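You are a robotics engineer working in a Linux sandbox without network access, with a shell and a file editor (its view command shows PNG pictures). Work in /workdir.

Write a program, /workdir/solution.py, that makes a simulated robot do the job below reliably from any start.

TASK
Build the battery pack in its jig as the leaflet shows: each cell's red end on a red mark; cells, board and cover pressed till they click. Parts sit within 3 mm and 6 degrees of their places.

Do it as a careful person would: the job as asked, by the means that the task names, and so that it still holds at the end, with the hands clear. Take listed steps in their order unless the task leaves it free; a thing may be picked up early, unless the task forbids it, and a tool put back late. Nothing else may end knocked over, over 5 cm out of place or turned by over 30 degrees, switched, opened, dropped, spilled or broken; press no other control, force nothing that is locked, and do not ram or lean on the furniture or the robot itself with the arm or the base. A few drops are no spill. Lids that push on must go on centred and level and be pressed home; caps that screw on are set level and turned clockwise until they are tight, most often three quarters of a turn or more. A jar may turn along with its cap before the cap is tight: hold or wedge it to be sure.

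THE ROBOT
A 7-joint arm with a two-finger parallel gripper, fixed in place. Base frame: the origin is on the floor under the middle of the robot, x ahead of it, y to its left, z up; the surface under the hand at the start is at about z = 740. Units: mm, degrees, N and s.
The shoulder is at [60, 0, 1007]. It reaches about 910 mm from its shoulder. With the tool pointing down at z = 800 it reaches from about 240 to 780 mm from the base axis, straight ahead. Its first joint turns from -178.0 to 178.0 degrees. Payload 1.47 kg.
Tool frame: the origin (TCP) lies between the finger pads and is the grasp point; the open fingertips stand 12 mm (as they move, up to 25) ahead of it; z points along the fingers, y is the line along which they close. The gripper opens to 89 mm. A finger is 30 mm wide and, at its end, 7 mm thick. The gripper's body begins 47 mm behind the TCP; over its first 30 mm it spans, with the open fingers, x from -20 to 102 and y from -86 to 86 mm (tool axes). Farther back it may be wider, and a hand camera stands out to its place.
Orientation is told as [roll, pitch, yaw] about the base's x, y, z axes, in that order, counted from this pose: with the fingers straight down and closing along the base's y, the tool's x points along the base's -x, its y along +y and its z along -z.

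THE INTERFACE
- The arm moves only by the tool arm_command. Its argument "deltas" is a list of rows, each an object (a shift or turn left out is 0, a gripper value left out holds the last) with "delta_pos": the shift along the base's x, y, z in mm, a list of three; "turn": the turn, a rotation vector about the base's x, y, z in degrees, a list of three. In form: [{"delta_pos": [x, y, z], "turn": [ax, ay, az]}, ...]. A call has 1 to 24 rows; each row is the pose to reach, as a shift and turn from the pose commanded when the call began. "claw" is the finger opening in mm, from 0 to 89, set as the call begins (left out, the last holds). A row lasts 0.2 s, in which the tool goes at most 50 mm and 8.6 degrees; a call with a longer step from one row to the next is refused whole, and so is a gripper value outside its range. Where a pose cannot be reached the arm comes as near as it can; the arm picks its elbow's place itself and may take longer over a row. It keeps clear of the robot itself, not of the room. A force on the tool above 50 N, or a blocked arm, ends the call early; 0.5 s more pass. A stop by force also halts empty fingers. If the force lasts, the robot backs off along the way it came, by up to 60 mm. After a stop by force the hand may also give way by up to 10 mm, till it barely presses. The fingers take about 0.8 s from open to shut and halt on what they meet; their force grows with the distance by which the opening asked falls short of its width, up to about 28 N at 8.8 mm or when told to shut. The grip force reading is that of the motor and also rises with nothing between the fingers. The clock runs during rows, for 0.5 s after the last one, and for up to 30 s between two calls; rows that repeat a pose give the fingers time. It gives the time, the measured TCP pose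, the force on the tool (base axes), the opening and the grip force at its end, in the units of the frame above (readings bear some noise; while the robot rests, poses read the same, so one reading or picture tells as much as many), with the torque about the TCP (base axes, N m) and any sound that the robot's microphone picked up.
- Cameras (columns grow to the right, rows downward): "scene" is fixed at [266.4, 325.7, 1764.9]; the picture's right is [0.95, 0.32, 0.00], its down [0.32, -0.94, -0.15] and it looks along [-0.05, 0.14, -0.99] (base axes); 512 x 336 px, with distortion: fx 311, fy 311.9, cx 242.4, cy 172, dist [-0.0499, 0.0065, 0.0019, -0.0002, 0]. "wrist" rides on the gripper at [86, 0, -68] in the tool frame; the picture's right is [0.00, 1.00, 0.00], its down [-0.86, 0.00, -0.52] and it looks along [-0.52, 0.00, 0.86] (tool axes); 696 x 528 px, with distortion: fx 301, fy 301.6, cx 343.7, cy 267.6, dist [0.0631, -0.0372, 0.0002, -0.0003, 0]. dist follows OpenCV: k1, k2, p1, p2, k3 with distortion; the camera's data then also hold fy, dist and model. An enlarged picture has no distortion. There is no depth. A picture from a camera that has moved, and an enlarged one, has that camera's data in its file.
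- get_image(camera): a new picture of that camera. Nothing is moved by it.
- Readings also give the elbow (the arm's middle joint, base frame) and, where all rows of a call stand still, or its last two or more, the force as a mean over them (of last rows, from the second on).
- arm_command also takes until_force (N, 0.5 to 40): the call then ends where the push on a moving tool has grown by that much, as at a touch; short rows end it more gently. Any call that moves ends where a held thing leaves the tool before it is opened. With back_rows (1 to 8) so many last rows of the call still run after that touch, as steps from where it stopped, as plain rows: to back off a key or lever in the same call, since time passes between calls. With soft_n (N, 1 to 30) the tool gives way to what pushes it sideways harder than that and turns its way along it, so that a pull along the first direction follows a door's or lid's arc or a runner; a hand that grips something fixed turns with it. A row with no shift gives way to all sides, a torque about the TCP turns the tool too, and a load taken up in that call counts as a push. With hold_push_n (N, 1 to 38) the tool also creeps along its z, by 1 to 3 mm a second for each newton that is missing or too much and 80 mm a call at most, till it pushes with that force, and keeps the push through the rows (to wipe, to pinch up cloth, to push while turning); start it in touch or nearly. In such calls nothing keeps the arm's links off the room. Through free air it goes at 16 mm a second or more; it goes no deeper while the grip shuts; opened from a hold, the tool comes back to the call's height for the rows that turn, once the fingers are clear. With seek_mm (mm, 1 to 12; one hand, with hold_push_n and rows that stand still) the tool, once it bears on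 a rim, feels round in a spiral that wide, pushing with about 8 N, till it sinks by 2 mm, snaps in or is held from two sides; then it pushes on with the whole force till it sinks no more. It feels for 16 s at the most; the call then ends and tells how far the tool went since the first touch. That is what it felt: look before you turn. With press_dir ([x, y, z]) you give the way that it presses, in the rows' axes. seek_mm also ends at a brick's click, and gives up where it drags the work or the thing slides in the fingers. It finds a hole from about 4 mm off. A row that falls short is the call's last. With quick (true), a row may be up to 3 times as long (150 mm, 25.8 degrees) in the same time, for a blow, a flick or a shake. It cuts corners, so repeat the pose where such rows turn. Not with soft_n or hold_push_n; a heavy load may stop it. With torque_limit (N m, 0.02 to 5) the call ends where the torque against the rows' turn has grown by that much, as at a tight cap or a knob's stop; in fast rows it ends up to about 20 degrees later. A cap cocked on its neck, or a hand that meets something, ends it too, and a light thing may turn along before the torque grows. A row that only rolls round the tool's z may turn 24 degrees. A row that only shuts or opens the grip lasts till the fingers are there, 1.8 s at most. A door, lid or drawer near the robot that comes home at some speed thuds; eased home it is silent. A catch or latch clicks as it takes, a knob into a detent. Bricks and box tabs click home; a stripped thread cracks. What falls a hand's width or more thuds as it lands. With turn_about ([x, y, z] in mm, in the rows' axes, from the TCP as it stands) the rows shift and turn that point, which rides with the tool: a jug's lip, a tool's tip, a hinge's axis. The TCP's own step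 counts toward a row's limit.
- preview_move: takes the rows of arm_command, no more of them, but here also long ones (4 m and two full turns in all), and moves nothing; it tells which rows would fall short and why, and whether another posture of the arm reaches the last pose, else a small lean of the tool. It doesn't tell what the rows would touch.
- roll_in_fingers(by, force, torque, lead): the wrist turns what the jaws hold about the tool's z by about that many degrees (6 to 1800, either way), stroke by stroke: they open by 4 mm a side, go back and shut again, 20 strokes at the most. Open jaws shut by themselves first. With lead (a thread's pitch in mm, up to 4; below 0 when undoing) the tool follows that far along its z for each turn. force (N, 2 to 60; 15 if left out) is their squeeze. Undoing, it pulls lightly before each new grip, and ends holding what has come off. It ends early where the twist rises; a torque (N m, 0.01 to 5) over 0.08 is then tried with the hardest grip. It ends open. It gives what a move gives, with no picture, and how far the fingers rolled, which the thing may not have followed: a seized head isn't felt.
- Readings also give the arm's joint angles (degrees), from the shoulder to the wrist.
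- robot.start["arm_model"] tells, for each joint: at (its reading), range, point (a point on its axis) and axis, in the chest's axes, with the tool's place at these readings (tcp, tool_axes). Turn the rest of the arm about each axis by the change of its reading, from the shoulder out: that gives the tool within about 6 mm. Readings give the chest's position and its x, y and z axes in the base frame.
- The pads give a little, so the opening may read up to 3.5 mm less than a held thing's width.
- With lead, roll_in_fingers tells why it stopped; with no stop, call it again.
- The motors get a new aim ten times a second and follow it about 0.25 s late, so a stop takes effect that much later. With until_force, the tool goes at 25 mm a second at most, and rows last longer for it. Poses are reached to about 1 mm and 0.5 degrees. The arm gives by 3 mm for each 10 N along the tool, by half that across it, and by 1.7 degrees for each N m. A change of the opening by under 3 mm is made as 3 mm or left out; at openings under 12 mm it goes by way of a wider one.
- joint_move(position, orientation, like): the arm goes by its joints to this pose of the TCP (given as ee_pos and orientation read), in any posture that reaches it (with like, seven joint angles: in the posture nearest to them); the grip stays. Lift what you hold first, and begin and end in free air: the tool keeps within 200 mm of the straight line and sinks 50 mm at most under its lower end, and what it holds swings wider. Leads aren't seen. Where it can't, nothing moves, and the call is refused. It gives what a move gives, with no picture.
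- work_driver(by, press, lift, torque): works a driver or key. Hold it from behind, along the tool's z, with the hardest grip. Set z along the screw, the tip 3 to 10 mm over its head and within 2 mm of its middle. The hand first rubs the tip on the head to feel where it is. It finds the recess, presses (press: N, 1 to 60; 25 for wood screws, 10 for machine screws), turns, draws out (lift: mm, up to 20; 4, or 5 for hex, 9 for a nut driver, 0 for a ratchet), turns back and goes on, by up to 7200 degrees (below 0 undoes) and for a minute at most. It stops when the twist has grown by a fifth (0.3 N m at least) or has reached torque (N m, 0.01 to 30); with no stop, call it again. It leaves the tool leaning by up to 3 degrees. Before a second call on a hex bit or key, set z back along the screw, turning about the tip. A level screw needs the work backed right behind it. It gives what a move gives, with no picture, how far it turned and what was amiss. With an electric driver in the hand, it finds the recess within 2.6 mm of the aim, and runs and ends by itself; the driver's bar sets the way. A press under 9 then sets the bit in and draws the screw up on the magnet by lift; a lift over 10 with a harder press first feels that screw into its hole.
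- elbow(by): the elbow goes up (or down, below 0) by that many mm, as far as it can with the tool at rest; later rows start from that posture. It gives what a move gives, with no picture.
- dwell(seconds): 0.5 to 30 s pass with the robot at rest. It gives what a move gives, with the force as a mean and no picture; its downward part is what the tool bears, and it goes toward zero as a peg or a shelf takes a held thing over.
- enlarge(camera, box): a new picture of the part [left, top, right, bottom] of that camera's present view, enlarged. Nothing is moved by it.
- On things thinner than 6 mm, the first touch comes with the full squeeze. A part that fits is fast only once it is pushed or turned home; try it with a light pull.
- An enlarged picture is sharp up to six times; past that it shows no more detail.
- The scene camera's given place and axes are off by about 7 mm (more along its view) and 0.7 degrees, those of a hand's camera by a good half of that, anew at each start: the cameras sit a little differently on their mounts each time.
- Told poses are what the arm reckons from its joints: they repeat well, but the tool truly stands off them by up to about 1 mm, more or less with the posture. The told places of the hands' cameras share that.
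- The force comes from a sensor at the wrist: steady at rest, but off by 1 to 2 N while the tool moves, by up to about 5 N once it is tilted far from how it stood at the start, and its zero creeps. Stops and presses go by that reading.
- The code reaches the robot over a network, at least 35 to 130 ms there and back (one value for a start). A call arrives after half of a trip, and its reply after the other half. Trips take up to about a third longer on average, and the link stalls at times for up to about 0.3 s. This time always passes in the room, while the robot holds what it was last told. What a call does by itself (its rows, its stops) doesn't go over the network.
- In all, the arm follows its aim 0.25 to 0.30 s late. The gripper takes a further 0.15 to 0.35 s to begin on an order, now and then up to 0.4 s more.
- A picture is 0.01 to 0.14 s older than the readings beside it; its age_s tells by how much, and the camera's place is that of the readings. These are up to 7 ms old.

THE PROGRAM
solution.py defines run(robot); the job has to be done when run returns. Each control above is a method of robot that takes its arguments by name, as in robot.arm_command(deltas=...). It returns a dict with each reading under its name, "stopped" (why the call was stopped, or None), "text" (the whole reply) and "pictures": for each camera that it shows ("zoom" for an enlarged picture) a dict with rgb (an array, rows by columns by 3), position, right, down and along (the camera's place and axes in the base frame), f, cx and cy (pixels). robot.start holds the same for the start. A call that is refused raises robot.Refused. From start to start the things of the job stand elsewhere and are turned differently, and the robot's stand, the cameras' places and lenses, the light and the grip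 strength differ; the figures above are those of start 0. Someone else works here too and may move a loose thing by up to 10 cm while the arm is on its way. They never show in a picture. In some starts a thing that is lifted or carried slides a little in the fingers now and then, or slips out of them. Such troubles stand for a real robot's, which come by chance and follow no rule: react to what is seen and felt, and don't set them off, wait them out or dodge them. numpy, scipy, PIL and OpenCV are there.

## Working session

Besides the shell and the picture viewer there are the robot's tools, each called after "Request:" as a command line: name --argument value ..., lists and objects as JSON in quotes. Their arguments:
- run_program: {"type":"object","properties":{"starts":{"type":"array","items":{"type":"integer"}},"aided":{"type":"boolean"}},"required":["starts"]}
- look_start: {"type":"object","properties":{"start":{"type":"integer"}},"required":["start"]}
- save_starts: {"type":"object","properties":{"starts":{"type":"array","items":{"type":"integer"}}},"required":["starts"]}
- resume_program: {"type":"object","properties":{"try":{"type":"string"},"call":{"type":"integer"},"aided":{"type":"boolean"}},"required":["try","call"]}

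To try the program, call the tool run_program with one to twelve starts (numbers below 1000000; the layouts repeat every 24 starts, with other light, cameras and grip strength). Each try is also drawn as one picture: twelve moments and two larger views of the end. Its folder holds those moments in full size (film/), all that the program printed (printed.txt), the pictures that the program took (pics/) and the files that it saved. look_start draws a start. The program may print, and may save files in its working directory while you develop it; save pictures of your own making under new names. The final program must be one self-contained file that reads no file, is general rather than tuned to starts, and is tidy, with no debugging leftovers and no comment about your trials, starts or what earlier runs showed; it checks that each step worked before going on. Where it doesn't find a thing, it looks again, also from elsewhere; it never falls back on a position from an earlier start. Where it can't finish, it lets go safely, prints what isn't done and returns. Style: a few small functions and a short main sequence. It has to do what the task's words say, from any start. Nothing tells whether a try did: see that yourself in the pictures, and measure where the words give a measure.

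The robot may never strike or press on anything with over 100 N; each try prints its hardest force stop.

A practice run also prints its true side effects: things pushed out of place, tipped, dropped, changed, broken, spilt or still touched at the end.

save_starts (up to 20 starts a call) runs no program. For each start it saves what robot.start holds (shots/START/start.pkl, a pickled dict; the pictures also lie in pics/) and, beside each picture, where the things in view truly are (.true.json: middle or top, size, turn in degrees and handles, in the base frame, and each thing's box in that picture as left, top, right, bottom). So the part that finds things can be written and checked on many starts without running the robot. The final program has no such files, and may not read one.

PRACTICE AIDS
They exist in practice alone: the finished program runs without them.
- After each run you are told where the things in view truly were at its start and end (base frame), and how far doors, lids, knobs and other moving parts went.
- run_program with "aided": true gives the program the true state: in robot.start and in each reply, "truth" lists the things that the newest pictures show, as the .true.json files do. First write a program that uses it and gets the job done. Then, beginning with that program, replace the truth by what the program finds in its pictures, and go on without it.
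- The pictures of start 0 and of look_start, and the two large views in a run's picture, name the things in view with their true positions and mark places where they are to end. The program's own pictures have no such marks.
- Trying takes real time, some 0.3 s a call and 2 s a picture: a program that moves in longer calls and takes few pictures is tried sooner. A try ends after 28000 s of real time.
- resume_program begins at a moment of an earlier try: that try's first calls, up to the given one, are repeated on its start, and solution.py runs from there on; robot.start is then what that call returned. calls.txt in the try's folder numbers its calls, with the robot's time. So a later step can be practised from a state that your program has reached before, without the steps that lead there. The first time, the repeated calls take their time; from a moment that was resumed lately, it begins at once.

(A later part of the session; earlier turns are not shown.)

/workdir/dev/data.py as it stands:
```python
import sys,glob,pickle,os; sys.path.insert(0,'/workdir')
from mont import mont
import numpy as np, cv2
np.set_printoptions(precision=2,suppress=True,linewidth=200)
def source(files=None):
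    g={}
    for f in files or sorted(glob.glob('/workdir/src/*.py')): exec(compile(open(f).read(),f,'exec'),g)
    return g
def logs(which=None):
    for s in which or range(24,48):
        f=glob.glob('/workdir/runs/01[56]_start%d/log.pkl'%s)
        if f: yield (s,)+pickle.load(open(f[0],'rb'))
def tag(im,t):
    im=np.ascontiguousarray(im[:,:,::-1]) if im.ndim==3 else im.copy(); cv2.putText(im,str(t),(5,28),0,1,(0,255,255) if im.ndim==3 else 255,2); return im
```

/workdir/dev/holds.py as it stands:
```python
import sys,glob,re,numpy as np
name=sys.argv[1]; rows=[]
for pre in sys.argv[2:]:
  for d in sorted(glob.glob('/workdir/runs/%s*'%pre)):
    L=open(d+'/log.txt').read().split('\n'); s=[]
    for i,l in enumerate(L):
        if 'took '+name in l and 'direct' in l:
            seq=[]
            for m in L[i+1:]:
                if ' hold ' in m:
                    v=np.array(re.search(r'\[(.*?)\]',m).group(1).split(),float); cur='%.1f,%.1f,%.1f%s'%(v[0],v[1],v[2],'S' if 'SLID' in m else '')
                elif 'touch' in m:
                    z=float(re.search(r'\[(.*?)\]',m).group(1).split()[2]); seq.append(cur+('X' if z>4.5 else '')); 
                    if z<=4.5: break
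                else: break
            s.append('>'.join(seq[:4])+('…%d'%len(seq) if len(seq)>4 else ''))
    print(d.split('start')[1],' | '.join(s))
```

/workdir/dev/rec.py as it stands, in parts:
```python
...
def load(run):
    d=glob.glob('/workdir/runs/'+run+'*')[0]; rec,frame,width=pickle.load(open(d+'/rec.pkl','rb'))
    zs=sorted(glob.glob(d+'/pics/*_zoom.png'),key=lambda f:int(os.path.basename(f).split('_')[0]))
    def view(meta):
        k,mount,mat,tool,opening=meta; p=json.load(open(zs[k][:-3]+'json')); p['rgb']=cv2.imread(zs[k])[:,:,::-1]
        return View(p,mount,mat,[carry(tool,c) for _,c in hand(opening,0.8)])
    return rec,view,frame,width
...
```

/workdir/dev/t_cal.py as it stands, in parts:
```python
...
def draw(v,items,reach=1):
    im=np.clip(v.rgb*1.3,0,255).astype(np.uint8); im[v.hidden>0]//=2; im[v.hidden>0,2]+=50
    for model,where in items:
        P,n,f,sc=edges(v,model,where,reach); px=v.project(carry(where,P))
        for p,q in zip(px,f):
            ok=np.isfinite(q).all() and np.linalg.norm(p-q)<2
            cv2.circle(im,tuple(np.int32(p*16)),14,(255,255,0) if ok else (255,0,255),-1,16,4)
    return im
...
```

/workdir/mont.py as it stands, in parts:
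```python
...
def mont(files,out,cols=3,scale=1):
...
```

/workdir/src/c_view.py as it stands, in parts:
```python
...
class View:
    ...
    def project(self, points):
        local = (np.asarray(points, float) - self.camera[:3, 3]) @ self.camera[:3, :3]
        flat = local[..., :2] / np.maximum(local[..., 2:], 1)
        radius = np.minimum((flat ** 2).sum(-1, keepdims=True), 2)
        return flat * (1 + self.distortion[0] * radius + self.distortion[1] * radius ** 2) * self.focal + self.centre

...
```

```bash
cd /workdir; ls runs | tail -8; ls runs/025_start18; cat runs/025_start23/log.txt | cut -c1-220 | tail -70
```

```text
024_start21
024_start22
024_start23
024_start30
024_start35
025_start18
025_start20
025_start23
calls.txt
film
film.png
log.txt
pics
printed.txt
rec.pkl
solution.py
   45 #27   locate shell share 0.91 [-506.6  176.     4.    -0.    -0.    -0.7] moved [ 0.6  0.9  0.7  0.   0.1 -0. ]
   51 #30   took shell w 57.2 cost 0.0 direct [  0.    0.   25.5   0.    0.  180. ] dev [-0.4  0.   0.2] room 61 stretch 384 F [-0.2 -0.2  0.4]
   54 #33   hold shell share 0.77 [ 0.1  1.3  0.1  0.1 -0.2  0.4] w 57.2 
   59 #35   touch True tool-goal [-0.3 -0.4  6.2] z 781.8 F [-0.2 -0.1 -0.4]
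   62 #38   hold shell share 0.77 [ 0.2  1.2  0.2  0.1 -0.3  0.4] w 57.2 
   66 #40   touch True tool-goal [-0.1 -0.2  6.4] z 782.0 F [-0.6 -0.4 -0.5]
   69 #43   hold shell share 0.78 [ 0.1  1.3  0.3  0.  -0.3  0.4] w 57.2 
   74 #45   touch True tool-goal [-0.4 -0.4  6. ] z 781.6 F [-0.3 -0.1 -0.3]
   76 #48   hold shell share 0.77 [ 0.3  1.3  0.   0.  -0.3  0.3] w 57.2 
   81 #50   touch True tool-goal [ 0.2 -0.2  7.4] z 783.0 F [ 0.  -0.7  0.1]
   84 #53   hold shell share 0.78 [-0.   1.1  0.   0.1 -0.3  0.3] w 57.2 
   89 #55   touch True tool-goal [-0.4 -0.2  2.3] z 777.9 F [-0.2  0.   0. ]
   94 #60 sits True shell share 0.94 [0.1 0.4 0.2 0.  0.1 0.1]
   97 #62   inspect play [0.17, 0.17, 0.11] share 0.92
  102 #66   locate contact plate share 0.99 [-248.1  351.7    4.1    0.     0.2   -0.6] moved [-1.  -1.   0.   0.   0.2  0. ]
  107 #69   took contact plate w 51.2 cost 0.0 direct [ 0.   0.  30.3  0.   0.   0. ] dev [-0.3  0.   0.3] room 67 stretch 543 F [-0.5 -0.2  0.4]
  114 #73 >>> Trouble: TEST DROP at 0.74
  120 #77 survey jig [-484  283   12    0] | shell tray [-509  130    0   -1] | cell tray [-231  122    0   -1] | plate tray [-186  319    0   -1] | cell [-180  121   12   -2] | cell [-42 223   9  97] | cell [-85 452  10
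  126 #79   inspect play [0.14, 0.1, 0.17] share 0.91
  137 #84 sits False contact plate share 0.00 [-0.  0.  0. -0. -0. -0.]
  145 #89   locate contact plate share 0.00 [-248.3  352.5    4.2   -0.    -0.    -0.7] moved [-0.  0. -0. -0. -0. -0.]
  145 #89 >>> Trouble: the contact plate is not where it was seen
  152 #94 survey jig [-484  283   12    0] | shell tray [-509  130    0   -1] | cell tray [-230  122    0   -1] | plate tray [-185  319    0   -1] | cell [-282   72   12   -2] | cell [-280  123   12  178] | cell [-42 223
  157 #96   inspect play [0.14, 0.09, 0.18] share 0.91
  167 #101 sits False contact plate share 0.00 [ 0. -0.  0.  0. -0.  0.]
  172 #105   find_plate [-458.7  377.1    5.    -2.     8.6   35. ]
  177 #109   locate fallen plate share 0.87 [-456.8  378.3   -0.     0.    -0.    32.8] moved [ 2.9 -0.4 -4.6 -3.3 -8.2 -2.3]
  183 #112   took fallen plate w 17.2 cost 6.0 STAGE [  0.   0.  24.   0.   0. -90.] dev [0.  0.  0.6] room 51 stretch 569 F [ 0.7 -0.1  2.7]
  192 #116   touch True tool-goal [0.4 0.2 2.3] z 768.9 F [-0.2 -0.1  0.1]
  205 #122   touch False tool-goal [-0.1 -0.4  0.3] z 766.1 F [ 0.7 -1.2  0.7]
  206 #123   took fallen plate w 51.2 cost 12.6 direct [20.2  0.  21.8  0.  68.   0. ] dev [-0.6  0.   0.5] room 8 stretch 381 F [ 0.1 -1.7  2.9]
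  211 #126    HEARD/STOP None stopped in row 3: the held thing left the tool; the commanded pose is now the measured one [0.1 0.3 0.1]
  212 #126 >>> Trouble: a move was stopped: stopped in row 3: the held thing left the tool; the commanded pose is now the measured one
  219 #131 survey jig [-483  283   12    0] | shell tray [-508  130    0   -1] | cell tray [-229  122    0   -1] | plate tray [-184  319    0   -1] | cell [-281   72   13   -3] | cell [-279  124   12  179] | cell [-363  
  225 #133   inspect play [0.13, 0.08, 0.19] share 0.92
  235 #138 sits False contact plate share 0.00 [ 0.  0.  0. -0. -0. -0.]
  281 #167   find_plate None
  286 #171   locate contact plate share 0.00 [-246.8  352.7    4.1   -0.     0.    -0.7] moved [-0.  0.  0. -0. -0. -0.]
  286 #171 >>> Trouble: the contact plate is not where it was seen
  292 #176 survey jig [-483  283   12    0] | shell tray [-509  130    0   -1] | cell tray [-231  122    0   -1] | plate tray [-186  319    0   -1] | cell [-41 223   9  97] | cell [-180  122   12   -2] | cell [-282   72 
  298 #178   locate jig share 0.83 [-483.2  283.3   11.6   -0.    -0.     0.4] moved [ 0.3  0.5 -0.3 -0.  -0.   0. ]
  298 #178   inspect play [0.13, 0.1, 0.17] share 0.92
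  309 #183 sits False contact plate share 0.00 [ 0.  0.  0.  0. -0.  0.]
  358 #217   find_plate [-459.4  174.9    6.2    3.2   12.8    0.6]
  366 #222   locate fallen plate share 0.38 [-458.4  174.5    4.    -0.    -0.    -1.8] moved [  1.4  -0.5  -1.9  -3.4 -12.7  -2.4]
  366 #222 >>> Trouble: the fallen plate is not where it was seen
  373 #227 survey jig [-484  283   12    0] | shell tray [-509  130    0   -1] | cell tray [-231  122    0   -1] | plate tray [-185  319    0   -1] | cell [-281   72   12   -2] | cell [-280  124   13  178] | cell [-42 22
  378 #229   inspect play [0.14, 0.1, 0.16] share 0.90
  389 #234 sits False contact plate share 0.00 [-0.  0.  0.  0. -0.  0.]
  434 #263   find_plate [-603.4  281.7   11.6    2.1  -96.9    2.4]
  438 #267   locate contact plate share 0.33 [-604.2  283.2    2.9   -1.1   -6.5    1.1] moved [-0.6  1.7  0.1 -0.   0.5 -0. ]
  438 #267 >>> Trouble: the contact plate is not where it was seen
  444 #272 survey jig [-483  283   12    0] | shell tray [-508  130    0   -1] | cell tray [-229  122    0   -1] | plate tray [-184  320    0   -1] | cell [-279  124   13  179] | cell [-281   72   13   -3] | cell [-364  
  449 #274   inspect play [0.16, 0.12, 0.16] share 0.90
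  460 #279 sits False contact plate share 0.00 [-0.  0. -0. -0. -0. -0.]
  494 #304    HEARD/STOP None stopped in row 9: the arm was blocked (forearm on something outside); the commanded pose is now the measured one [0.1 0.  0.1]
  498 #304 >>> Trouble: a move was stopped: stopped in row 9: the arm was blocked (forearm on something outside); the commanded pose is now the measured one
  503 #308 survey jig [-484  283   12    0] | shell tray [-509  130    0   -1] | cell tray [-230  122    0   -1] | plate tray [-186  319    0   -1] | cell [-180  122   12   -2] | cell [-83 454  10  48] | cell [-282   72 
  508 #310   inspect play [0.12, 0.05, 0.16] share 0.91
  519 #315 sits False contact plate share 0.00 [ 0. -0.  0. -0. -0. -0.]
  563 #346    HEARD/STOP None stopped in row 2: the arm was blocked; the commanded pose is now the measured one [0.1 0.  0.2]
  564 #346 >>> Trouble: a move was stopped: stopped in row 2: the arm was blocked; the commanded pose is now the measured one
  570 #350 survey jig [-484  283   12    0] | shell tray [-509  130    0   -1] | cell tray [-231  122    0   -1] | plate tray [-185  319    0   -1] | cell [-282   72   12   -2] | cell [-42 223  10  97] | cell [-280  124 
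  576 #352   locate jig share 0.83 [-483.6  283.5   11.9    0.    -0.     0.4] moved [ 0.4  0.4  0.1  0.   0.  -0.1]
  576 #352   inspect play [0.15, 0.09, 0.17] share 0.91
  586 #357 sits False contact plate share 0.00 [-0.  0.  0. -0. -0. -0.]
  636 #391   find_plate None
  640 #395   locate contact plate share 0.00 [-247.9  352.7    4.1   -0.     0.    -0.7] moved [ 0. -0.  0.  0.  0. -0.]
  640 #395 >>> Trouble: the contact plate is not where it was seen
  641 #396 >>> Not done: contact plate, contact plate
```

```bash
cd /workdir; cat runs/025_start18/log.txt | cut -c1-200 | tail -70
```

```text
   11 #9 survey jig [-433  297   12    0] | shell tray [-514  131    0    1] | cell tray [-247  145    0    0] | plate tray [-177  332    0   -4] | shell [-514  176    3    1] | cell [-200  136   13  
   28 #17 mount [-1.  -0.9 -0.3  0.3 -0.2  0.2]
   34 #21 survey jig [-436  301   12    0] | shell tray [-516  135    0    1] | cell tray [-249  149    0    0] | plate tray [-179  335    0   -5] | shell [-516  180    3    1] | cell [-203  139   13 
   40 #23   locate jig share 0.92 [-435.6  300.5   12.     0.    -0.    -0.1] moved [ 0.1 -0.6  0.2  0.   0.   0. ]
   40 #23   inspect play [0.0, 0.0, 0.0] share 0.92
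   45 #27   locate shell share 0.91 [-516.7  180.3    4.    -0.     0.     0.6] moved [-0.3 -0.2  0.5  0.   0.1 -0. ]
   51 #30   took shell w 57.1 cost 0.0 direct [ 0.   0.  25.5  0.   0.   0. ] dev [ 0.2  0.  -0. ] room 61 stretch 261 F [-0.1  0.5  2.2]
   54 #33   hold shell share 0.91 [ 0.3  0.3  0.3 -0.   0.1  0. ] w 57.1 
   60 #35   touch True tool-goal [0.1 0.3 1.6] z 777.6 F [ 0.   0.3 -0.2]
   64 #40 sits True shell share 0.92 [-0.   0.4  0.4  0.   0.3 -0.1]
   67 #42   inspect play [-0.03, 0.31, -0.08] share 0.90
   72 #46   locate contact plate share 0.94 [-240.4  371.     4.3    0.1    0.8   -4.5] moved [-1.4 -1.5  0.2  0.   0.8  0.1]
   77 #49   took contact plate w 51.2 cost 0.0 direct [ 0.   0.  30.3  0.   0.   0. ] dev [0.6 0.  0. ] room 66 stretch 455 F [-0.3  0.1  0.3]
   79 #51    HEARD/STOP None stopped in row 4: the held thing left the tool; the commanded pose is now the measured one [ 0.2 -0.1  0.4]
   80 #52 >>> Trouble: row 1 steps farther than a row can; nothing moved
   86 #56 survey jig [-435  301   12    0] | shell tray [-518  135    0    1] | cell tray [-250  148    0    0] | plate tray [-180  335    0   -5] | cell [-300  201   13    0] | cell [-202   24   13  
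   91 #58   inspect play [-0.03, 0.33, -0.11] share 0.92
  101 #63 sits False contact plate share 0.00 [ 0.  0.  0.  0.  0. -0.]
  106 #67   locate contact plate share 0.00 [-240.4  372.3    4.2    0.    -0.    -4.6] moved [ 0.  0.  0. -0. -0. -0.]
  106 #67 >>> Trouble: the contact plate is not where it was seen
  112 #72 survey jig [-436  301   12    0] | shell tray [-517  135    0    1] | cell tray [-250  148    0    0] | plate tray [-180  335    0   -5] | cell [-203  138   12   72] | cell [-300  201   12  
  117 #74   inspect play [-0.04, 0.31, -0.1] share 0.92
  128 #79 sits False contact plate share 0.00 [ 0.  0.  0.  0. -0. -0.]
  134 #82   find_plate [-284.9  365.6    3.8   -1.1    5.6   -5.7]
  143 #87   locate fallen plate share 0.53 [-282.5  366.3    0.6   -0.3   -5.6   -4.7] moved [  2.6   1.   -2.9   1.9 -11.1   0.9]
  148 #90   took fallen plate w 51.2 cost 6.5 STAGE [  3.   -0.   21.3   0.    0.  180. ] dev [0.2 0.  2.7] room 54 stretch 434 F [-1.3  0.9  4.5]
  158 #94   touch True tool-goal [0.4 0.3 2. ] z 768.0 F [-0.1  0.3  0.9]
  174 #101   touch False tool-goal [ 0.2 -0.2  0.3] z 766.1 F [0.  0.4 0.1]
  175 #102   took fallen plate w 51.2 cost 12.6 direct [20.2  0.  21.8  0.  68.   0. ] dev [-0.6  0.   0.8] room 8 stretch 278 F [1.4 0.1 2.3]
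  176 #104    HEARD/STOP None stopped in row 7: the held thing left the tool; the commanded pose is now the measured one [0.3 0.3 0.2]
  178 #104 >>> Trouble: a move was stopped: stopped in row 7: the held thing left the tool; the commanded pose is now the measured one
  184 #108 survey jig [-436  301   12    0] | shell tray [-516  135    0    1] | cell tray [-250  149    0    0] | plate tray [-179  335    0   -5] | cell [-300  201   11    0] | cell [-203  139   13 
  189 #110   locate jig share 0.86 [-435.4  300.3   11.8    0.    -0.    -0.1] moved [ 0.1 -0.8 -0.1  0.  -0.  -0. ]
  189 #110   inspect play [-0.01, 0.32, -0.1] share 0.92
  199 #115 sits False contact plate share 0.00 [ 0. -0.  0.  0. -0.  0.]
  244 #145   find_plate [-523.8  261.2    9.8  -71.1   -1.4   86.1]
  250 #149   locate contact plate share 0.09 [-522.6  266.7    2.8   18.4   -4.8  -90. ] moved [-1.7  0.6 -0.   0.  -0.5 -0.3]
  250 #149 >>> Trouble: the contact plate is not where it was seen
  255 #154 survey jig [-435  301   12    0] | shell tray [-517  135    0    1] | cell tray [-250  149    0    0] | plate tray [-180  335    0   -5] | cell [-202   24   14    7] | cell [-300  201   12 
  261 #156   inspect play [0.0, 0.33, -0.1] share 0.91
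  272 #161 sits False contact plate share 0.00 [ 0. -0.  0. -0. -0. -0.]
  335 #200   find_plate [-532.2  176.8    8.     2.9    8.9   -0. ]
  340 #204   locate fallen plate share 0.34 [-528.7  175.7    4.6   -2.4   -7.8   -0.9] moved [  4.   -1.2  -2.7  -5.3 -16.7  -0.9]
  340 #204 >>> Trouble: the fallen plate is not where it was seen
  350 #210 survey jig [-436  301   12    0] | shell tray [-517  135    0    1] | cell tray [-250  149    0    0] | plate tray [-180  335    0   -5] | cell [-203  139   12   72] | cell [-301  201   13 
  356 #212   inspect play [-0.03, 0.34, -0.08] share 0.91
  366 #217 sits False contact plate share 0.00 [-0. -0. -0. -0. -0.  0.]
  410 #247   find_plate [-441.1  508.9   10.2   67.7   -0.5  -86.9]
  410 #247 >>> Trouble: no contact plate is in sight and in reach
  415 #251 survey jig [-436  301   12    0] | shell tray [-517  135    0    1] | cell tray [-250  149    0    0] | plate tray [-179  335    0   -5] | cell [-204  139   12   72] | cell [-300  201   13 
  420 #253   inspect play [0.01, 0.32, -0.09] share 0.92
  431 #258 sits False contact plate share 0.00 [-0.  0.  0. -0.  0.  0.]
  493 #297   find_plate [-395.2  502.4   11.4   78.8  -24.6   70.8]
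  493 #297 >>> Trouble: no contact plate is in sight and in reach
  498 #301 survey jig [-435  301   12    0] | shell tray [-517  135    0    1] | cell tray [-250  148    0    0] | plate tray [-180  335    0   -5] | cell [-201   24   13    8] | cell [-203  138   11 
  504 #303   inspect play [-0.03, 0.33, -0.09] share 0.92
  514 #308 sits False contact plate share 0.00 [ 0.  0.  0.  0. -0. -0.]
  556 #338   find_plate [-440.9  508.2    6.1  -29.5   11.   -78.8]
  556 #338 >>> Trouble: no fallen plate is in sight and in reach
  562 #342 survey jig [-436  301   12    0] | shell tray [-517  135    0    1] | cell tray [-250  149    0    0] | plate tray [-180  335    0   -5] | cell [-203  138   12   72] | cell [-300  201   12 
  568 #344   inspect play [0.01, 0.33, -0.08] share 0.92
  578 #349 sits False contact plate share 0.00 [ 0.  0.  0. -0.  0. -0.]
  641 #388   find_plate None
  645 #392   locate contact plate share 0.00 [-239.9  372.5    4.1    0.     0.    -4.6] moved [ 0.  0.  0. -0.  0. -0.]
  645 #392 >>> Trouble: the contact plate is not where it was seen
  646 #393 >>> Not done: contact plate, contact plate
```

```bash
cd /workdir; cat runs/025_start20/log.txt | cut -c1-200 | tail -90
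```

```text
  152 #95 sits False contact plate share 0.00 [-0.  0.  0.  0. -0. -0.]
  179 #112   find_plate [-428.5  424.3    8.8    4.2    9.7   17.8]
  187 #117   locate fallen plate share 0.62 [-422.2  423.6    1.1    0.6   -7.    13.9] moved [  6.8  -3.4  -6.4  -8.5 -14.8  -3.6]
  195 #122    HEARD/STOP None stopped in row 1: the held thing left the tool; the commanded pose is now the measured one [-0.2 -0.3  2.2]
  198 #123 >>> Trouble: the fingers did not shut on the fallen plate
  205 #129 survey jig [-434  297   12   -1] | shell tray [-514  111    0   -3] | cell tray [-240  129    0   -1] | plate tray [-170  374    0  -12] | cell [-362  428    8  136] | cell [-301   17   12 
  211 #131   inspect play [-0.06, 0.14, -0.21] share 0.91
  221 #136 sits False contact plate share 0.00 [-0.  0.  0.  0. -0.  0.]
  243 #152   find_plate [-420.6  421.7    1.6   -1.5   -8.8   14.6]
  252 #157   locate fallen plate share 0.67 [-420.7  421.3    0.4   -2.3    4.5   12.7] moved [-0.4 -0.3 -1.2  2.5 13.1 -1.7]
  258 #160   took fallen plate w 50.4 cost 6.0 STAGE [ 0.   0.  21.3  0.   0.   0. ] dev [-0.6  0.   3.1] room 28 stretch 605 F [-0.2  1.1  4.2]
  259 #162    HEARD/STOP None stopped in row 7: the held thing left the tool; the commanded pose is now the measured one [ 0.  -0.3 -0.2]
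  261 #162 >>> Trouble: a move was stopped: stopped in row 7: the held thing left the tool; the commanded pose is now the measured one
  266 #166 survey jig [-434  297   12   -1] | shell tray [-515  111    0   -3] | cell tray [-241  129    0   -1] | plate tray [-171  374    0  -12] | cell [-363  429    9  136] | cell [-113   59   10 
  272 #168   inspect play [-0.06, 0.14, -0.2] share 0.91
  282 #173 sits False contact plate share 0.00 [ 0. -0.  0.  0. -0.  0.]
  294 #180   find_plate [-424.5  395.2    2.    -2.2    3.4   35.6]
  305 #185   locate fallen plate share 0.83 [-423.9  396.2   -0.5    3.2   -2.7   35.7] moved [ 1.2  0.4 -2.4  0.8 -8.1  0.2]
  309 #188    HEARD/STOP None stopped in row 1: the held thing left the tool; the commanded pose is now the measured one [-0.2 -0.1  2.2]
  312 #189 >>> Trouble: the fingers did not shut on the fallen plate
  321 #195 survey jig [-434  297   12   -1] | shell tray [-514  111    0   -3] | cell tray [-241  129    0   -1] | plate tray [-170  374    0  -12] | cell [-362  428    9  136] | cell [-301   18   13 
  327 #197   inspect play [-0.08, 0.15, -0.21] share 0.91
  338 #202 sits False contact plate share 0.00 [-0.  0. -0.  0. -0.  0.]
  346 #208   find_plate [-412.   404.3    4.1    0.8   -5.4   36.9]
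  350 #212   locate fallen plate share 0.68 [-412.8  405.7    0.     0.    -0.    37.1] moved [-0.1  1.7 -4.   2.6  4.8  0.2]
  356 #215   took fallen plate w 51.1 cost 6.0 STAGE [  0.    0.   21.3   0.    0.  180. ] dev [-0.5  0.   2. ] room 25 stretch 580 F [ 0.  -0.4  3.3]
  365 #219   touch True tool-goal [-0.   0.3  2. ] z 767.4 F [-0.2  0.   0.2]
  380 #226   touch False tool-goal [-0.2  0.4  0.1] z 765.9 F [-0.1  0.   1.2]
  382 #227   took fallen plate w 51.1 cost 12.6 direct [20.2  0.  21.8  0.  68.   0. ] dev [-0.6  0.   0.2] room 8 stretch 358 F [0.1 0.  3.2]
  392 #231   touch True tool-goal [-0.5  0.7  2.5] z 773.2 F [0.  0.  0.2]
  399 #238   locate contact plate share 1.00 [-452.6  153.7    3.7    0.     0.1   -3. ] moved [-0.4  1.9 -0.3 -0.   0.1 -0. ]
  404 #241   took contact plate w 51.1 cost 0.0 direct [ 0.   0.  30.3  0.   0.   0. ] dev [-0.5  0.  -0.2] room 66 stretch 329 F [0.2 0.1 0.6]
  407 #244   hold contact plate share 1.00 [-0.6  1.  -0.   0.   0.6 -0.1] w 51.1 
  411 #246   touch True tool-goal [-0.1  0.1  6.1] z 792.0 F [ 0.   0.  -0.1]
  414 #249   hold contact plate share 1.00 [-0.7  1.2  0.1  0.1  0.6 -0.1] w 51.1 
  418 #251   touch True tool-goal [ 0.2 -0.1  5.9] z 791.8 F [ 0.2 -0.3 -0.2]
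  420 #254   hold contact plate share 1.00 [-0.7  1.1  0.4  0.   0.6 -0.1] w 51.1 
  424 #256   touch True tool-goal [0.1 0.7 6.9] z 792.8 F [0.  0.2 0.3]
  427 #259   hold contact plate share 1.00 [-0.3  0.9  0.4  0.1  0.8 -0.1] w 51.1 
  431 #261   touch True tool-goal [-0.2 -0.   5.7] z 791.6 F [-0.2  0.3  0.1]
  434 #264   hold contact plate share 1.00 [-0.5  0.7  0.3  0.1  0.8 -0.1] w 51.1 
  438 #266   touch True tool-goal [-0.2  0.1  5.8] z 791.7 F [ 0.  -0.2  0.3]
  440 #269   hold contact plate share 1.00 [-0.7  0.8  0.5  0.1  0.6 -0.1] w 51.1 
  444 #271   touch True tool-goal [0.2 0.7 6.9] z 792.8 F [0.  0.5 0.7]
  447 #274   hold contact plate share 1.00 [-0.6  0.8  0.1  0.1  0.9 -0.1] w 51.1 
  451 #276   touch True tool-goal [-0.3 -0.3  5.8] z 791.7 F [ 0.  -0.1  0.2]
  453 #279   hold contact plate share 1.00 [-0.2  1.   0.2  0.1  0.6 -0.1] w 51.1 
  457 #281   touch True tool-goal [-0.1  0.1  6.5] z 792.4 F [0.2 0.3 0.1]
  460 #284   hold contact plate share 1.00 [-0.6  1.   0.3  0.1  1.  -0.1] w 51.1 
  464 #286   touch True tool-goal [-0.1  0.3  6.8] z 792.7 F [ 0.3 -0.1  1.2]
  466 #289   hold contact plate share 1.00 [-0.7  0.8  0.2  0.1  0.7 -0.2] w 51.1 
  471 #291   touch False tool-goal [-0.1 -0.   0.3] z 786.2 F [0.1 0.2 0.2]
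  475 #296 sits True contact plate share 0.80 [ 0.3  0.2 -0.   0.   0.2 -0.4]
  479 #298   inspect play [0.28, 0.41, -0.1] share 0.91
  530 #332   find_plate [-531.2  297.4   16.7   -4.8  -87.3    0.2]
  538 #337   locate contact plate share 0.00 [-532.8  297.     8.2   -3.1    2.7   -3. ] moved [-0.  0.  0. -0. -0.  0.]
  538 #337 >>> Trouble: the contact plate is not where it was seen
  544 #342 survey jig [-434  297   12   -1] | shell tray [-514  111    0   -3] | cell tray [-241  128    0   -1] | plate tray [-170  373    0  -12] | cell [-362  428    8  136] | cell [-301   17   12 
  550 #344   inspect play [0.3, 0.42, -0.09] share 0.91
  560 #349 sits False contact plate share 0.00 [-0.  0.  0.  0. -0.  0.]
  568 #354   locate contact plate share 0.65 [-183.8  410.1    4.1   -0.    -0.3  -12.2] moved [-0.4  0.6  0.1  0.  -0.3 -0.1]
  573 #357   took contact plate w 51.1 cost 3.1 direct [ -2.9   0.   34.2   0.  -21.    0. ] dev [-0.  0.  0.] room 30 stretch 623 F [-0.2  0.1  0. ]
  577 #361 >>> Trouble: TEST DROP at 0.28
  584 #365 survey jig [-434  297   12   -1] | shell tray [-515  111    0   -3] | cell tray [-241  129    0   -1] | plate tray [-170  374    0  -12] | cell [-363  429    9  136] | cell [-283  130   13 
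  590 #367   locate jig share 0.85 [-433.6  296.7   11.7    0.    -0.    -0.7] moved [ 0.1 -0.7 -0.2  0.  -0.  -0.1]
  590 #367   inspect play [0.26, 0.44, -0.07] share 0.90
  600 #372 sits False contact plate share 0.00 [-0.  0. -0.  0.  0. -0.]
  604 #376   locate contact plate share 0.00 [-184.   410.4    4.2    0.    -0.   -12.2] moved [-0.  0.  0. -0.  0. -0.]
  604 #376 >>> Trouble: the contact plate is not where it was seen
  611 #381 survey jig [-434  297   12   -1] | shell tray [-515  111    0   -3] | cell tray [-241  129    0   -1] | plate tray [-170  374    0  -12] | cell [-362  428    9  136] | cell [-301   17   12 
  616 #383   locate jig share 0.84 [-433.6  296.7   11.8    0.    -0.    -0.7] moved [ 0.6 -0.3 -0.2  0.  -0.   0.1]
  616 #383   inspect play [0.26, 0.41, -0.06] share 0.91
  626 #388 sits False contact plate share 0.00 [-0.  0.  0. -0.  0. -0.]
  638 #398   find_plate [-214.6  401.3    9.4   15.5   89.3  -11.6]
  646 #403   locate contact plate share 0.58 [-208.8  399.     1.2   -1.4    1.5  167.4] moved [-5.   1.   0.3 -0.1 -0.6 -2.8]
  652 #406   took contact plate w 51.7 cost 2.4 direct [  2.3  -0.   33.6   0.   16.  180. ] dev [ 0.8  0.  -0.4] room 37 stretch 615 F [ 0.2  0.  -0.2]
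  660 #410   hold contact plate share 1.00 [ 2.8  1.   3.1 -0.2  0.  -0.1] w 51.7 SLID
  664 #412   touch True tool-goal [ 0.  -0.3  3.2] z 789.3 F [0.4 0.3 0.7]
  667 #415   hold contact plate share 1.00 [ 0.1 -0.  -0.2 -0.1  0.5 -0. ] w 51.7 
  671 #417   touch True tool-goal [-0.4  0.   3.1] z 789.2 F [0.9 0.6 0.6]
  674 #420   hold contact plate share 1.00 [ 0.1 -0.2 -0.5 -0.1  0.4 -0. ] w 51.7 
  679 #422   touch True tool-goal [-0.1 -0.3  3.2] z 789.3 F [0.5 0.5 1. ]
  681 #425   hold contact plate share 1.00 [ 0.2 -0.1 -0.5 -0.1  0.5  0. ] w 51.7 
  686 #427   touch True tool-goal [0.1 0.2 3.4] z 789.5 F [0.5 0.5 1. ]
  688 #430   hold contact plate share 1.00 [ 0.2 -0.1 -0.5 -0.1  0.3  0. ] w 51.7 
  693 #432   touch True tool-goal [-0.2 -0.2  3.2] z 789.3 F [0.5 0.4 0.4]
  696 #435   hold contact plate share 1.00 [-0.2 -0.2 -2.7  0.3  0.5  0.2] w 51.1 SLID
  700 #437   touch False tool-goal [-0.  -0.3  0.6] z 789.3 F [ 0.5 -0.2  1. ]
  705 #442 sits True contact plate share 0.89 [-0.9  0.1  0.  -0.  -0.4 -0.1]
  705 #442 >>> The battery pack is built.
```

```bash
cd /workdir; sed -n 298,308p runs/025_start23/calls.txt | cut -c1-420; echo; sed -n 343,348p runs/025_start23/calls.txt | cut -c1-420; python dev/holds.py "contact plate" 023 | cut -c1-200 | head -60; python dev/holds.py shell 023 | cut -c1-200
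```

```text
298 489.1 s arm_command
299 489.2 s enlarge
300 492.4 s arm_command
301 492.5 s enlarge
302 494.4 s arm_command
303 494.4 s enlarge
304 498.1 s arm_command
305 501.6 s arm_command
306 501.7 s enlarge
307 503.3 s arm_command
308 503.4 s enlarge

343 559.3 s enlarge
344 563.4 s arm_command
345 563.5 s enlarge
346 564.4 s arm_command
347 568.1 s arm_command
348 568.1 s enlarge
10 -1.9,0.1,0.2S | -0.2,-0.2,0.2 | -0.2,-0.2,0.0 | -0.3,0.1,-0.2
11 -0.6,-0.2,0.3 | 0.0,-0.6,0.4 | -0.6,-0.3,0.4 | -0.2,-0.1,-0.1
12 -0.3,0.4,0.2 | -0.8,0.3,0.5 | -0.7,0.4,0.3 | -0.5,0.6,0.5
13  | -1.8,0.7,-1.0SX>-0.3,-0.2,-0.2 | -1.7,0.9,-0.8SX>0.3,0.0,-1.1X>0.2,0.1,-1.3X>0.2,-0.1,-1.0 | -0.1,0.6,0.6X>0.1,1.0,0.2
14 -0.6,-0.9,-0.1 | 0.0,-0.7,0.3 | -0.5,-1.1,0.3 | -0.5,-0.8,-0.2
15 -0.3,-0.4,0.6 | -0.5,-0.3,0.3 | -0.3,-0.5,0.1 | -0.2,-0.5,0.1
16 0.0,-0.9,-0.0 | 0.4,-1.1,0.1 | 0.6,-1.0,-0.0 | 0.1,-0.9,-0.3
17 -0.5,0.1,0.8 | -0.6,0.3,0.2 | -1.0,0.3,0.5 | -0.4,0.3,0.7
6 0.0,-0.5,0.3 | -0.1,0.7,-0.1 | -0.0,0.6,-0.3 | 0.3,0.6,0.1
7 -2.2,-0.3,0.2S | -0.2,0.4,0.3 | -0.0,0.3,0.2 | -0.3,0.1,0.5
8 -0.0,0.7,-0.1X>-0.5,0.7,-0.1X>-0.7,0.5,-0.3X>-0.7,0.7,0.0 | -0.6,0.8,-0.4X>-0.6,0.4,-0.2X>-0.5,0.6,-0.3X>-0.6,0.6,-0.2 | -0.1,0.3,-0.5 | -0.3,0.5,-0.3
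9 0.3,0.8,-0.4 | 0.2,0.6,-0.2 | -0.2,0.3,-0.0 | -0.5,0.7,0.0X>-0.5,0.7,-0.1
10 -0.1,-0.1,0.0
11 -0.1,-0.4,0.3
12 -0.3,0.4,0.2
13 -0.5,0.9,0.2
14 0.1,-1.0,0.1X>0.1,-0.9,0.2
15 -0.2,-0.4,0.1
16 -0.2,-0.9,0.2
17 0.2,-0.4,0.9
6 0.1,0.2,0.3X>-0.1,0.4,0.7X>0.3,0.7,0.8X>-0.1,0.5,0.5X…5
7 -0.0,0.5,-0.1
8 -0.1,0.6,0.0
9 -0.0,0.5,-0.4
```

View /workdir/runs/025_start23/film.png

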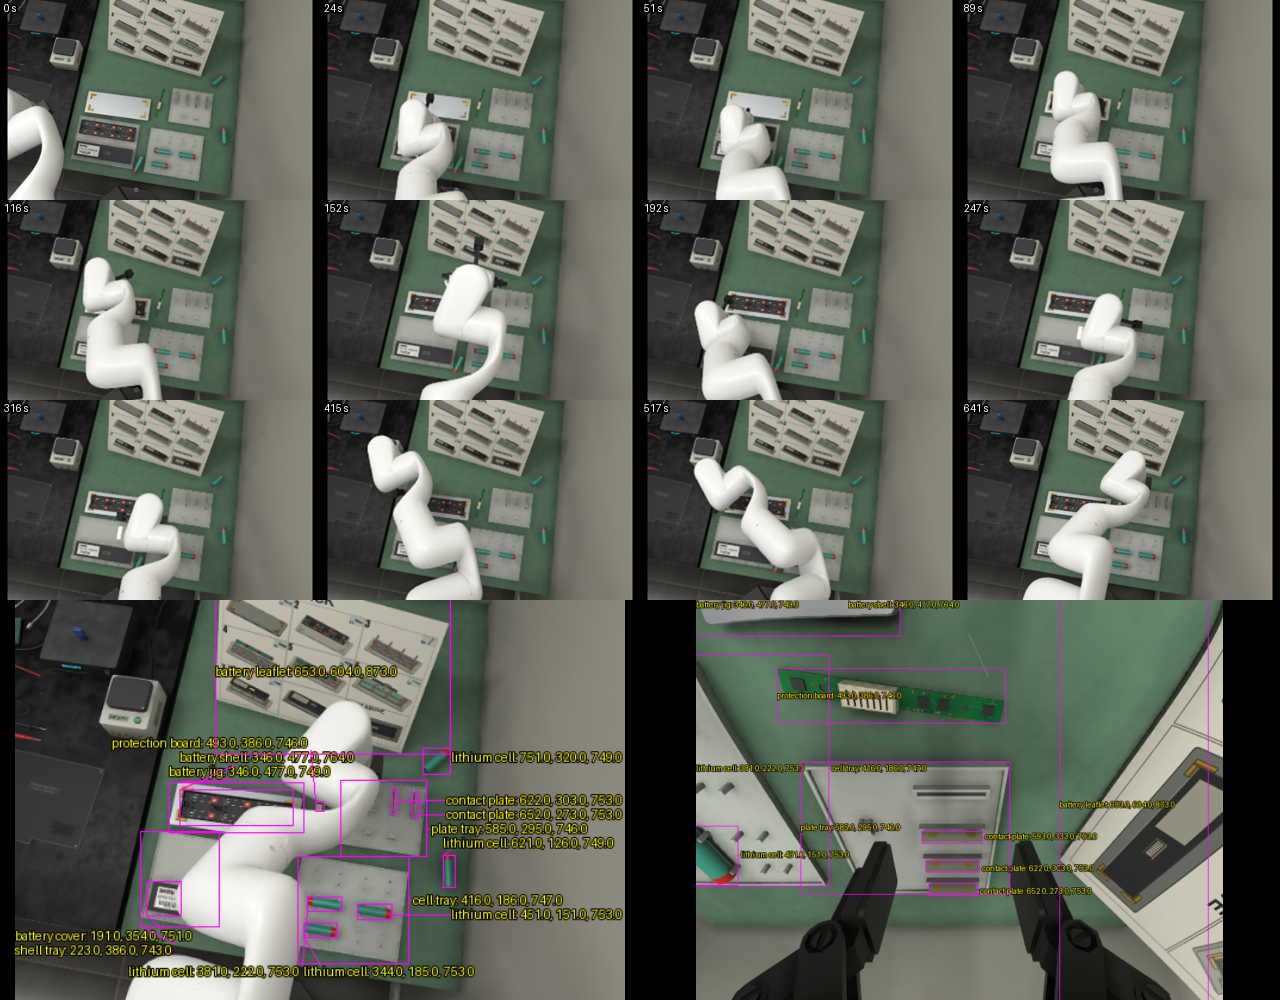

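```bash
cd /workdir; cat dev/rec.py; cat dev/t_fall*.py | head -80; ls dev
```

```text
import sys,json; sys.path.insert(0,'/workdir/dev')
from t_cal import *
MODELS={m.name:m for m in list(globals().values()) if isinstance(m,Model)}
def load(run):
    d=glob.glob('/workdir/runs/'+run+'*')[0]; rec,frame,width=pickle.load(open(d+'/rec.pkl','rb'))
    zs=sorted(glob.glob(d+'/pics/*_zoom.png'),key=lambda f:int(os.path.basename(f).split('_')[0]))
    def view(meta):
        k,mount,mat,tool,opening=meta; p=json.load(open(zs[k][:-3]+'json')); p['rgb']=cv2.imread(zs[k])[:,:,::-1]
        return View(p,mount,mat,[carry(tool,c) for _,c in hand(opening,0.8)])
    return rec,view,frame,width
def model_of(r):
    m=MODELS[r['name']]; b=[(MODELS[n],s) for n,s in r['built']]
    if r['by'] in('inspect',): return m.among(b[1:])
    if r['name']=='jig' and r['by']!='pick_out': return m.among(b)
    return m
def overlay(r,view,where=None):
    return [tag(draw(view(v),[(model_of(r),r['result'][0] if where is None else where)]),'#%d %s %.2f'%(r['n'],r['by'][:8],r['result'][1])) for v in r['views']]
if __name__=='__main__':
    rec,view,frame,width=load(sys.argv[1]); ims=[]
    for a in sys.argv[2:]:
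        n,_,name=a.partition(':'); rs=[r for r in rec if r['n']==int(n) and r['name'].startswith(name) and r['by']!='pick_out']
        ims+=overlay(max(rs,key=lambda r:r['result'][1]),view)
    mont(ims,'/workdir/pics/a.png',3 if len(ims)>4 else 2,.95)
from dd import *
def truepose(t): return np.array(t['centre'])
def loc(views,guess,lifts=(0,6,12,18,24)):
    starts=[s for lift in lifts for _,s in search(views,FALLEN,level(guess,BENCH_Z+lift),(22,22),(-15,15),1.5)[:1]]
    fits=[fit(views,FALLEN,s,FALLEN.freedom,(5,3,2,1,0.7)) for s in starts]
    return max(fits,key=lambda f:f[1]) if fits else (guess,0)
if __name__=='__main__':
  ims=[]
  for d in RUNS:
    o,view=loadd(d)
    for i,t in enumerate(o['truth']):
        vs=[view(m) for k,m in o['views'] if k==i]
        if len(vs)<5 or t['tilt']<20: continue
        c=np.array(t['centre']); f=search(vs[:1],FALLEN,shift(c[0],c[1],752),(45,45),(-90,90),1.5)
        if not f: print(d[-2:],i,'none'); continue
        out='%s.%d s %.2f/%.2f'%(d[-2:],i,f[0][0],f[1][0] if len(f)>1 else 0)
        for pair in ((0,2),(0,3),(1,4)):
            V=[vs[k] for k in pair]; w,sh=loc(V,f[0][1]); out+=' | %.2f %s r%.0f p%.0f'%(sh,np.round(carry(w,(0,0,1.2))-c,1),*np.degrees([np.arcsin(w[2,0]),np.arcsin(w[2,1])]))
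            if pair==(0,3):
                for v in V:
                    im=draw(v,[(FALLEN,w)]); p=v.project(c); s=np.linalg.norm(v.project(c+v.camera[:3,0]*34)-p)
                    ims.append(tag(cv2.resize(cv2.getRectSubPix(im,(int(2*s),int(2*s)),tuple(map(float,p))),(230,230),interpolation=cv2.INTER_AREA),'%s.%d'%(d[-2:],i)))
        print(out.replace('  ',' '))
  mont(ims,'/workdir/pics/a.png',8,1)
from dd import *
for d in RUNS:
    o,view=loadd(d); T=[t for t in o['truth'] if t['tilt']>20]; vs=[view(m) for k,m in o['views'] if k=='over']
    fr=o['frame']@shift(-o['width']/2,250,10); line=d[-2:]+' '+str([t['centre'][2]-740 for t in T])
    for v in vs:
        f=search([v],FALLEN,fr,(o['width']/2,250),(-90,90),1.5)[:12]
        F=[]
        for k,(s,w) in enumerate(f):
            w,sh=fit([v],FALLEN,w,(4,4,6,5,15,5),(4,3,2)); e=[np.linalg.norm((np.array(t['centre'])-w[:3,3])[:2]) for t in T]
            F.append((sh,s,int(np.argmin(e)) if min(e)<9 else -1,k))
        line+=' |'
        for i in list(range(len(T)))+[-1]:
            c=[x for x in F if x[2]==i]; line+=' %s'%('%.2f/%.2f'%max(c,key=lambda x:x[0]+x[1])[:2] if c else '-').replace('0.','.')
    print(line)
from dd import *
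for d in RUNS:
    o,view=loadd(d)
    for i,t in enumerate(o['truth']):
        vs=[view(m) for k,m in o['views'] if k==i]
        if len(vs)<4: continue
        c=np.array(t['centre']); line='%s.%d'%(d[-2:],i); ref=None
        for v in vs[:1]+vs[2:]:
            F=[fit([v],FALLEN,w,FALLEN.freedom,(5,3,2,1,.7)) for s,w in search([v],FALLEN,shift(c[0],c[1],752),(45,45),(-90,90),1.5)[:5]]
            ok=[f for f in F if np.linalg.norm((f[0][:3,3]-c)[:2])<8]; bad=max([f[1] for f in F if np.linalg.norm((f[0][:3,3]-c)[:2])>=8]+[0])
            if not ok: line+=' |  -  (%.2f)        '%bad; continue
            w,sh=max(ok,key=lambda f:f[1])
            line+=' | %.2f (%.2f) %+.0f %3.0f %3.0f'%(sh,bad,w[2,3]+1.2-c[2],*np.degrees(np.arcsin(np.abs(w[2,:2]))))
        print(line.replace(' 0.',' .').replace('(0.','(.'))
base.py
base2.py
bench.py
cal.pkl
cal1.py
collect.py
data.py
dd.py
drop.py
drop2.py
grid.py
h0.npy
holds.py
rec.py
showlog.py
sum.py
t17.py
t_cal.py
t_cell.py
t_cls.py
t_fall.py
t_fall2.py
t_fall3.py
t_feas.py
t_near.py
t_plan.py
t_res.py
t_show.py
t_spine.py
t_sur.py
truths.py
wrap.py
```

```bash
cd /workdir/dev; cat t_cal.py | head -30; cat dd.py; cat drop.py; cat > t_g.py <<'E'
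from rec import *
ims=[]
for run,ns in (('025_start23',(217,222)),('025_start18',(87,204))):
    rec,view,frame,width=load(run)
    for n in ns:
        rs=[r for r in rec if r['name']=='fallen plate' and (r['n']==n or (n==217 and 183<r['n']<=217))]
        r=max(rs,key=lambda r:r['result'][1]); c=r['result'][0][:3,3]
        for m in r['views']:
            v=view(m); p=v.project(c); s=np.linalg.norm(v.project(c+v.camera[:3,0]*40)-p)
            im=draw(v,[])
            ims.append(tag(cv2.resize(cv2.getRectSubPix(im,(int(2*s),int(2*s)),tuple(map(float,p))),(300,300),interpolation=cv2.INTER_AREA),'%s %d %.2f'%(run[-2:],r['n'],r['result'][1])))
mont(ims,'/workdir/pics/a.png',4,1)
E
python t_g.py
```

```text
import sys,time; sys.path.insert(0,'/workdir/dev')
from data import *
globals().update(source())
def toolof(r):
    T=shift(*r['ee_pos']); T[:3,:3]=Rotation.from_euler('xyz',r['orientation'],degrees=True).as_matrix(); return T@DOWNWARD
def mk(e,mount=np.eye(4),mat=MAT):
    T=toolof(e[1]); return View(e[0],mount,mat,[carry(T,c) for _,c in hand(e[1]['gripper_width'],0.8)])
def matof(L):
    v=View(L['over'][0]); return np.median(np.log(v.rgb+4)[v.mat_pixels()],axis=0)
def draw(v,items,reach=1):
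    im=np.clip(v.rgb*1.3,0,255).astype(np.uint8); im[v.hidden>0]//=2; im[v.hidden>0,2]+=50
    for model,where in items:
        P,n,f,sc=edges(v,model,where,reach); px=v.project(carry(where,P))
        for p,q in zip(px,f):
            ok=np.isfinite(q).all() and np.linalg.norm(p-q)<2
            cv2.circle(im,tuple(np.int32(p*16)),14,(255,255,0) if ok else (255,0,255),-1,16,4)
    return im
def tr(T,name,dz=0): return [pose(np.array(t['centre'])+[0,0,dz],t['yaw']) for t in T if t['name']==name]
def err(a,b): d=inverse(b)@a; p,y,l=split(d); return np.r_[p,l[:2],y]
if __name__=='__main__':
    out={};ims=[]
    for s,L,T,b,w in logs():
        t0=time.time(); mat=matof(L); ov=[mk(L[k],mat=mat) for k in('over','back')]
        bench,width=find_mat(View(L['wide'][0]))
        f=search(ov,SHELL,bench@shift(-width/2,240,4),(width/2,260)); t1=time.time()
        S=f[0][1]; sights=[];q=[]
        for k in range(4):
            v=mk(L['cal%d'%k],mat=mat); g=search([v],PRINT,S,(16,16),(-3,3),1.0)[0][1]
            wh,sh=fit([v],PRINT,g,(5,5,5,1,1,2)); sights.append((v,wh)); q.append(sh)
        mount,S2,rms=calibrate(sights,S); out[s]=(mat,mount,S2,bench,width)
import sys,json; sys.path.insert(0,'/workdir/dev')
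from t_cal import *
def loadd(d):
    o=pickle.load(open(d+'/drop.pkl','rb'))
    zs=sorted(glob.glob(d+'/pics/*_zoom.png'),key=lambda f:int(os.path.basename(f).split('_')[0]))
    def view(meta):
        k,mount,mat,tool,opening=meta; p=json.load(open(zs[k][:-3]+'json')); p['rgb']=cv2.imread(zs[k])[:,:,::-1]
        return View(p,mount,mat,[carry(tool,c) for _,c in hand(opening,0.8)])
    return o,view
RUNS=sorted(glob.glob('/workdir/runs/024_start*'))
if __name__=='__main__':
    ims=[]
    for d in RUNS:
        o,view=loadd(d)
        for i,t in enumerate(o['truth']):
            vs=[view(m) for k,m in o['views'] if k==i]
            for v in vs[:1]+vs[2:5]:
                c=v.project(t['centre']); s=np.linalg.norm(v.project(np.array(t['centre'])+v.camera[:3,0]*36)-c)
                ims.append(tag(cv2.resize(cv2.getRectSubPix(np.uint8(v.rgb),(int(2*s),int(2*s)),tuple(map(float,c))),(200,200)),'%s.%d'%(d[-2:],i)))
            ims+=[np.zeros((200,200,3),np.uint8)]*(-len(ims)%4)
    mont(ims,'/workdir/pics/a.png',8,1)

# ============ drop experiment
def run(robot):
    global _F
    _F = open('log.txt', 'w')
    bench = Bench(Arm(robot)); arm = bench.arm; out = dict(views=[], drops=[])
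    rng = np.random.default_rng(int(abs(robot.start['ee_pos'][0] * 100)))
    def shot(tag, v):
        out['views'].append((tag, v.meta, [t for t in arm.robot.get_image(camera='scene')['truth'] if 0] ))
    def truth():
        r = arm.robot.get_image(camera='wrist'); return [t for t in r['truth'] if t['name'] == 'contact plate']
    prepare(bench); build(bench, *STEPS[0]); bench.inspect()
    for k, frac in enumerate((1, 0, rng.uniform(.3, .9), 0)):
        try:
            model, seat = STEPS[1 + (k + int(rng.integers(0, 4))) % 4]
            where, grasp = choose(bench, model, seat, [])
            where, grasp, hold = take(bench, model, where, grasp, seat, [])
            bench.mistaken.append((model, where))
            place = min(places(bench, model, seat), key=lambda at: bench.strain(at @ inverse(hold), 60))
            if frac == 0:
                arm.move(raised(arm.aim, CARRY_Z - 5), 15)
                arm.follow([raised(arm.aim, CARRY_Z + 4 * j) for j in range(4)], claw=62)
            else:
                arm.move(raised(arm.aim, CARRY_Z), 15)
                P = arm.path(raised(place @ inverse(hold), CARRY_Z), 30); n = int(len(P) * frac)
                arm.follow(P[:max(n - 2, 1)]); arm.follow(P[max(n - 2, 1):n + 2] or [arm.aim], claw=62)
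            arm.robot.dwell(seconds=1.5)
        except Trouble as e: print('T', e)
    for _ in range(3):
        for v in bench.overviews(): out['views'].append(('over', v.meta))
        T = truth()
    out['truth'] = T
    bench.inspect(); out['views'].append(('inspect', (_B['k'], bench.mount, bench.mat, arm.tool, arm.opening)))
    for i, t in enumerate(T):
        c = np.array(t['centre']); _log('TRUE', np.round(carry(inverse(bench.frame), c)), 'pack', np.round(carry(inverse(bench.pack), c)), 'tray', np.round(carry(inverse(bench.poses(PLATE_TRAY)[0]), c)), t['yaw'], t['tilt'], t['size'], t['foot_top_z'])
        if t['tilt'] < 10 and abs(c[2] - 753) < 1: continue
        for h, yaw in ((130, 0), (130, 180), (75, 0), (75, 90), (75, 180), (75, 270)):
            look = pose(c + [0, 0, h], split(bench.frame)[1] + yaw) @ DOWNWARD
            if bench.strain(look, 62) < 1:
                try:
                    bench.travel(look, claw=62)
                    out['views'].append((i, bench.view(carry(shift(*c), box(None, span(0, 50), span(0, 50), (0,))[1])).meta))
                except Trouble as e: print('T', e)
    out.update(frame=bench.frame, width=bench.width, pack=bench.pack, things=[(m.name, w) for m, w in bench.things])
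    _pickle.dump(out, open('drop.pkl', 'wb'))
```

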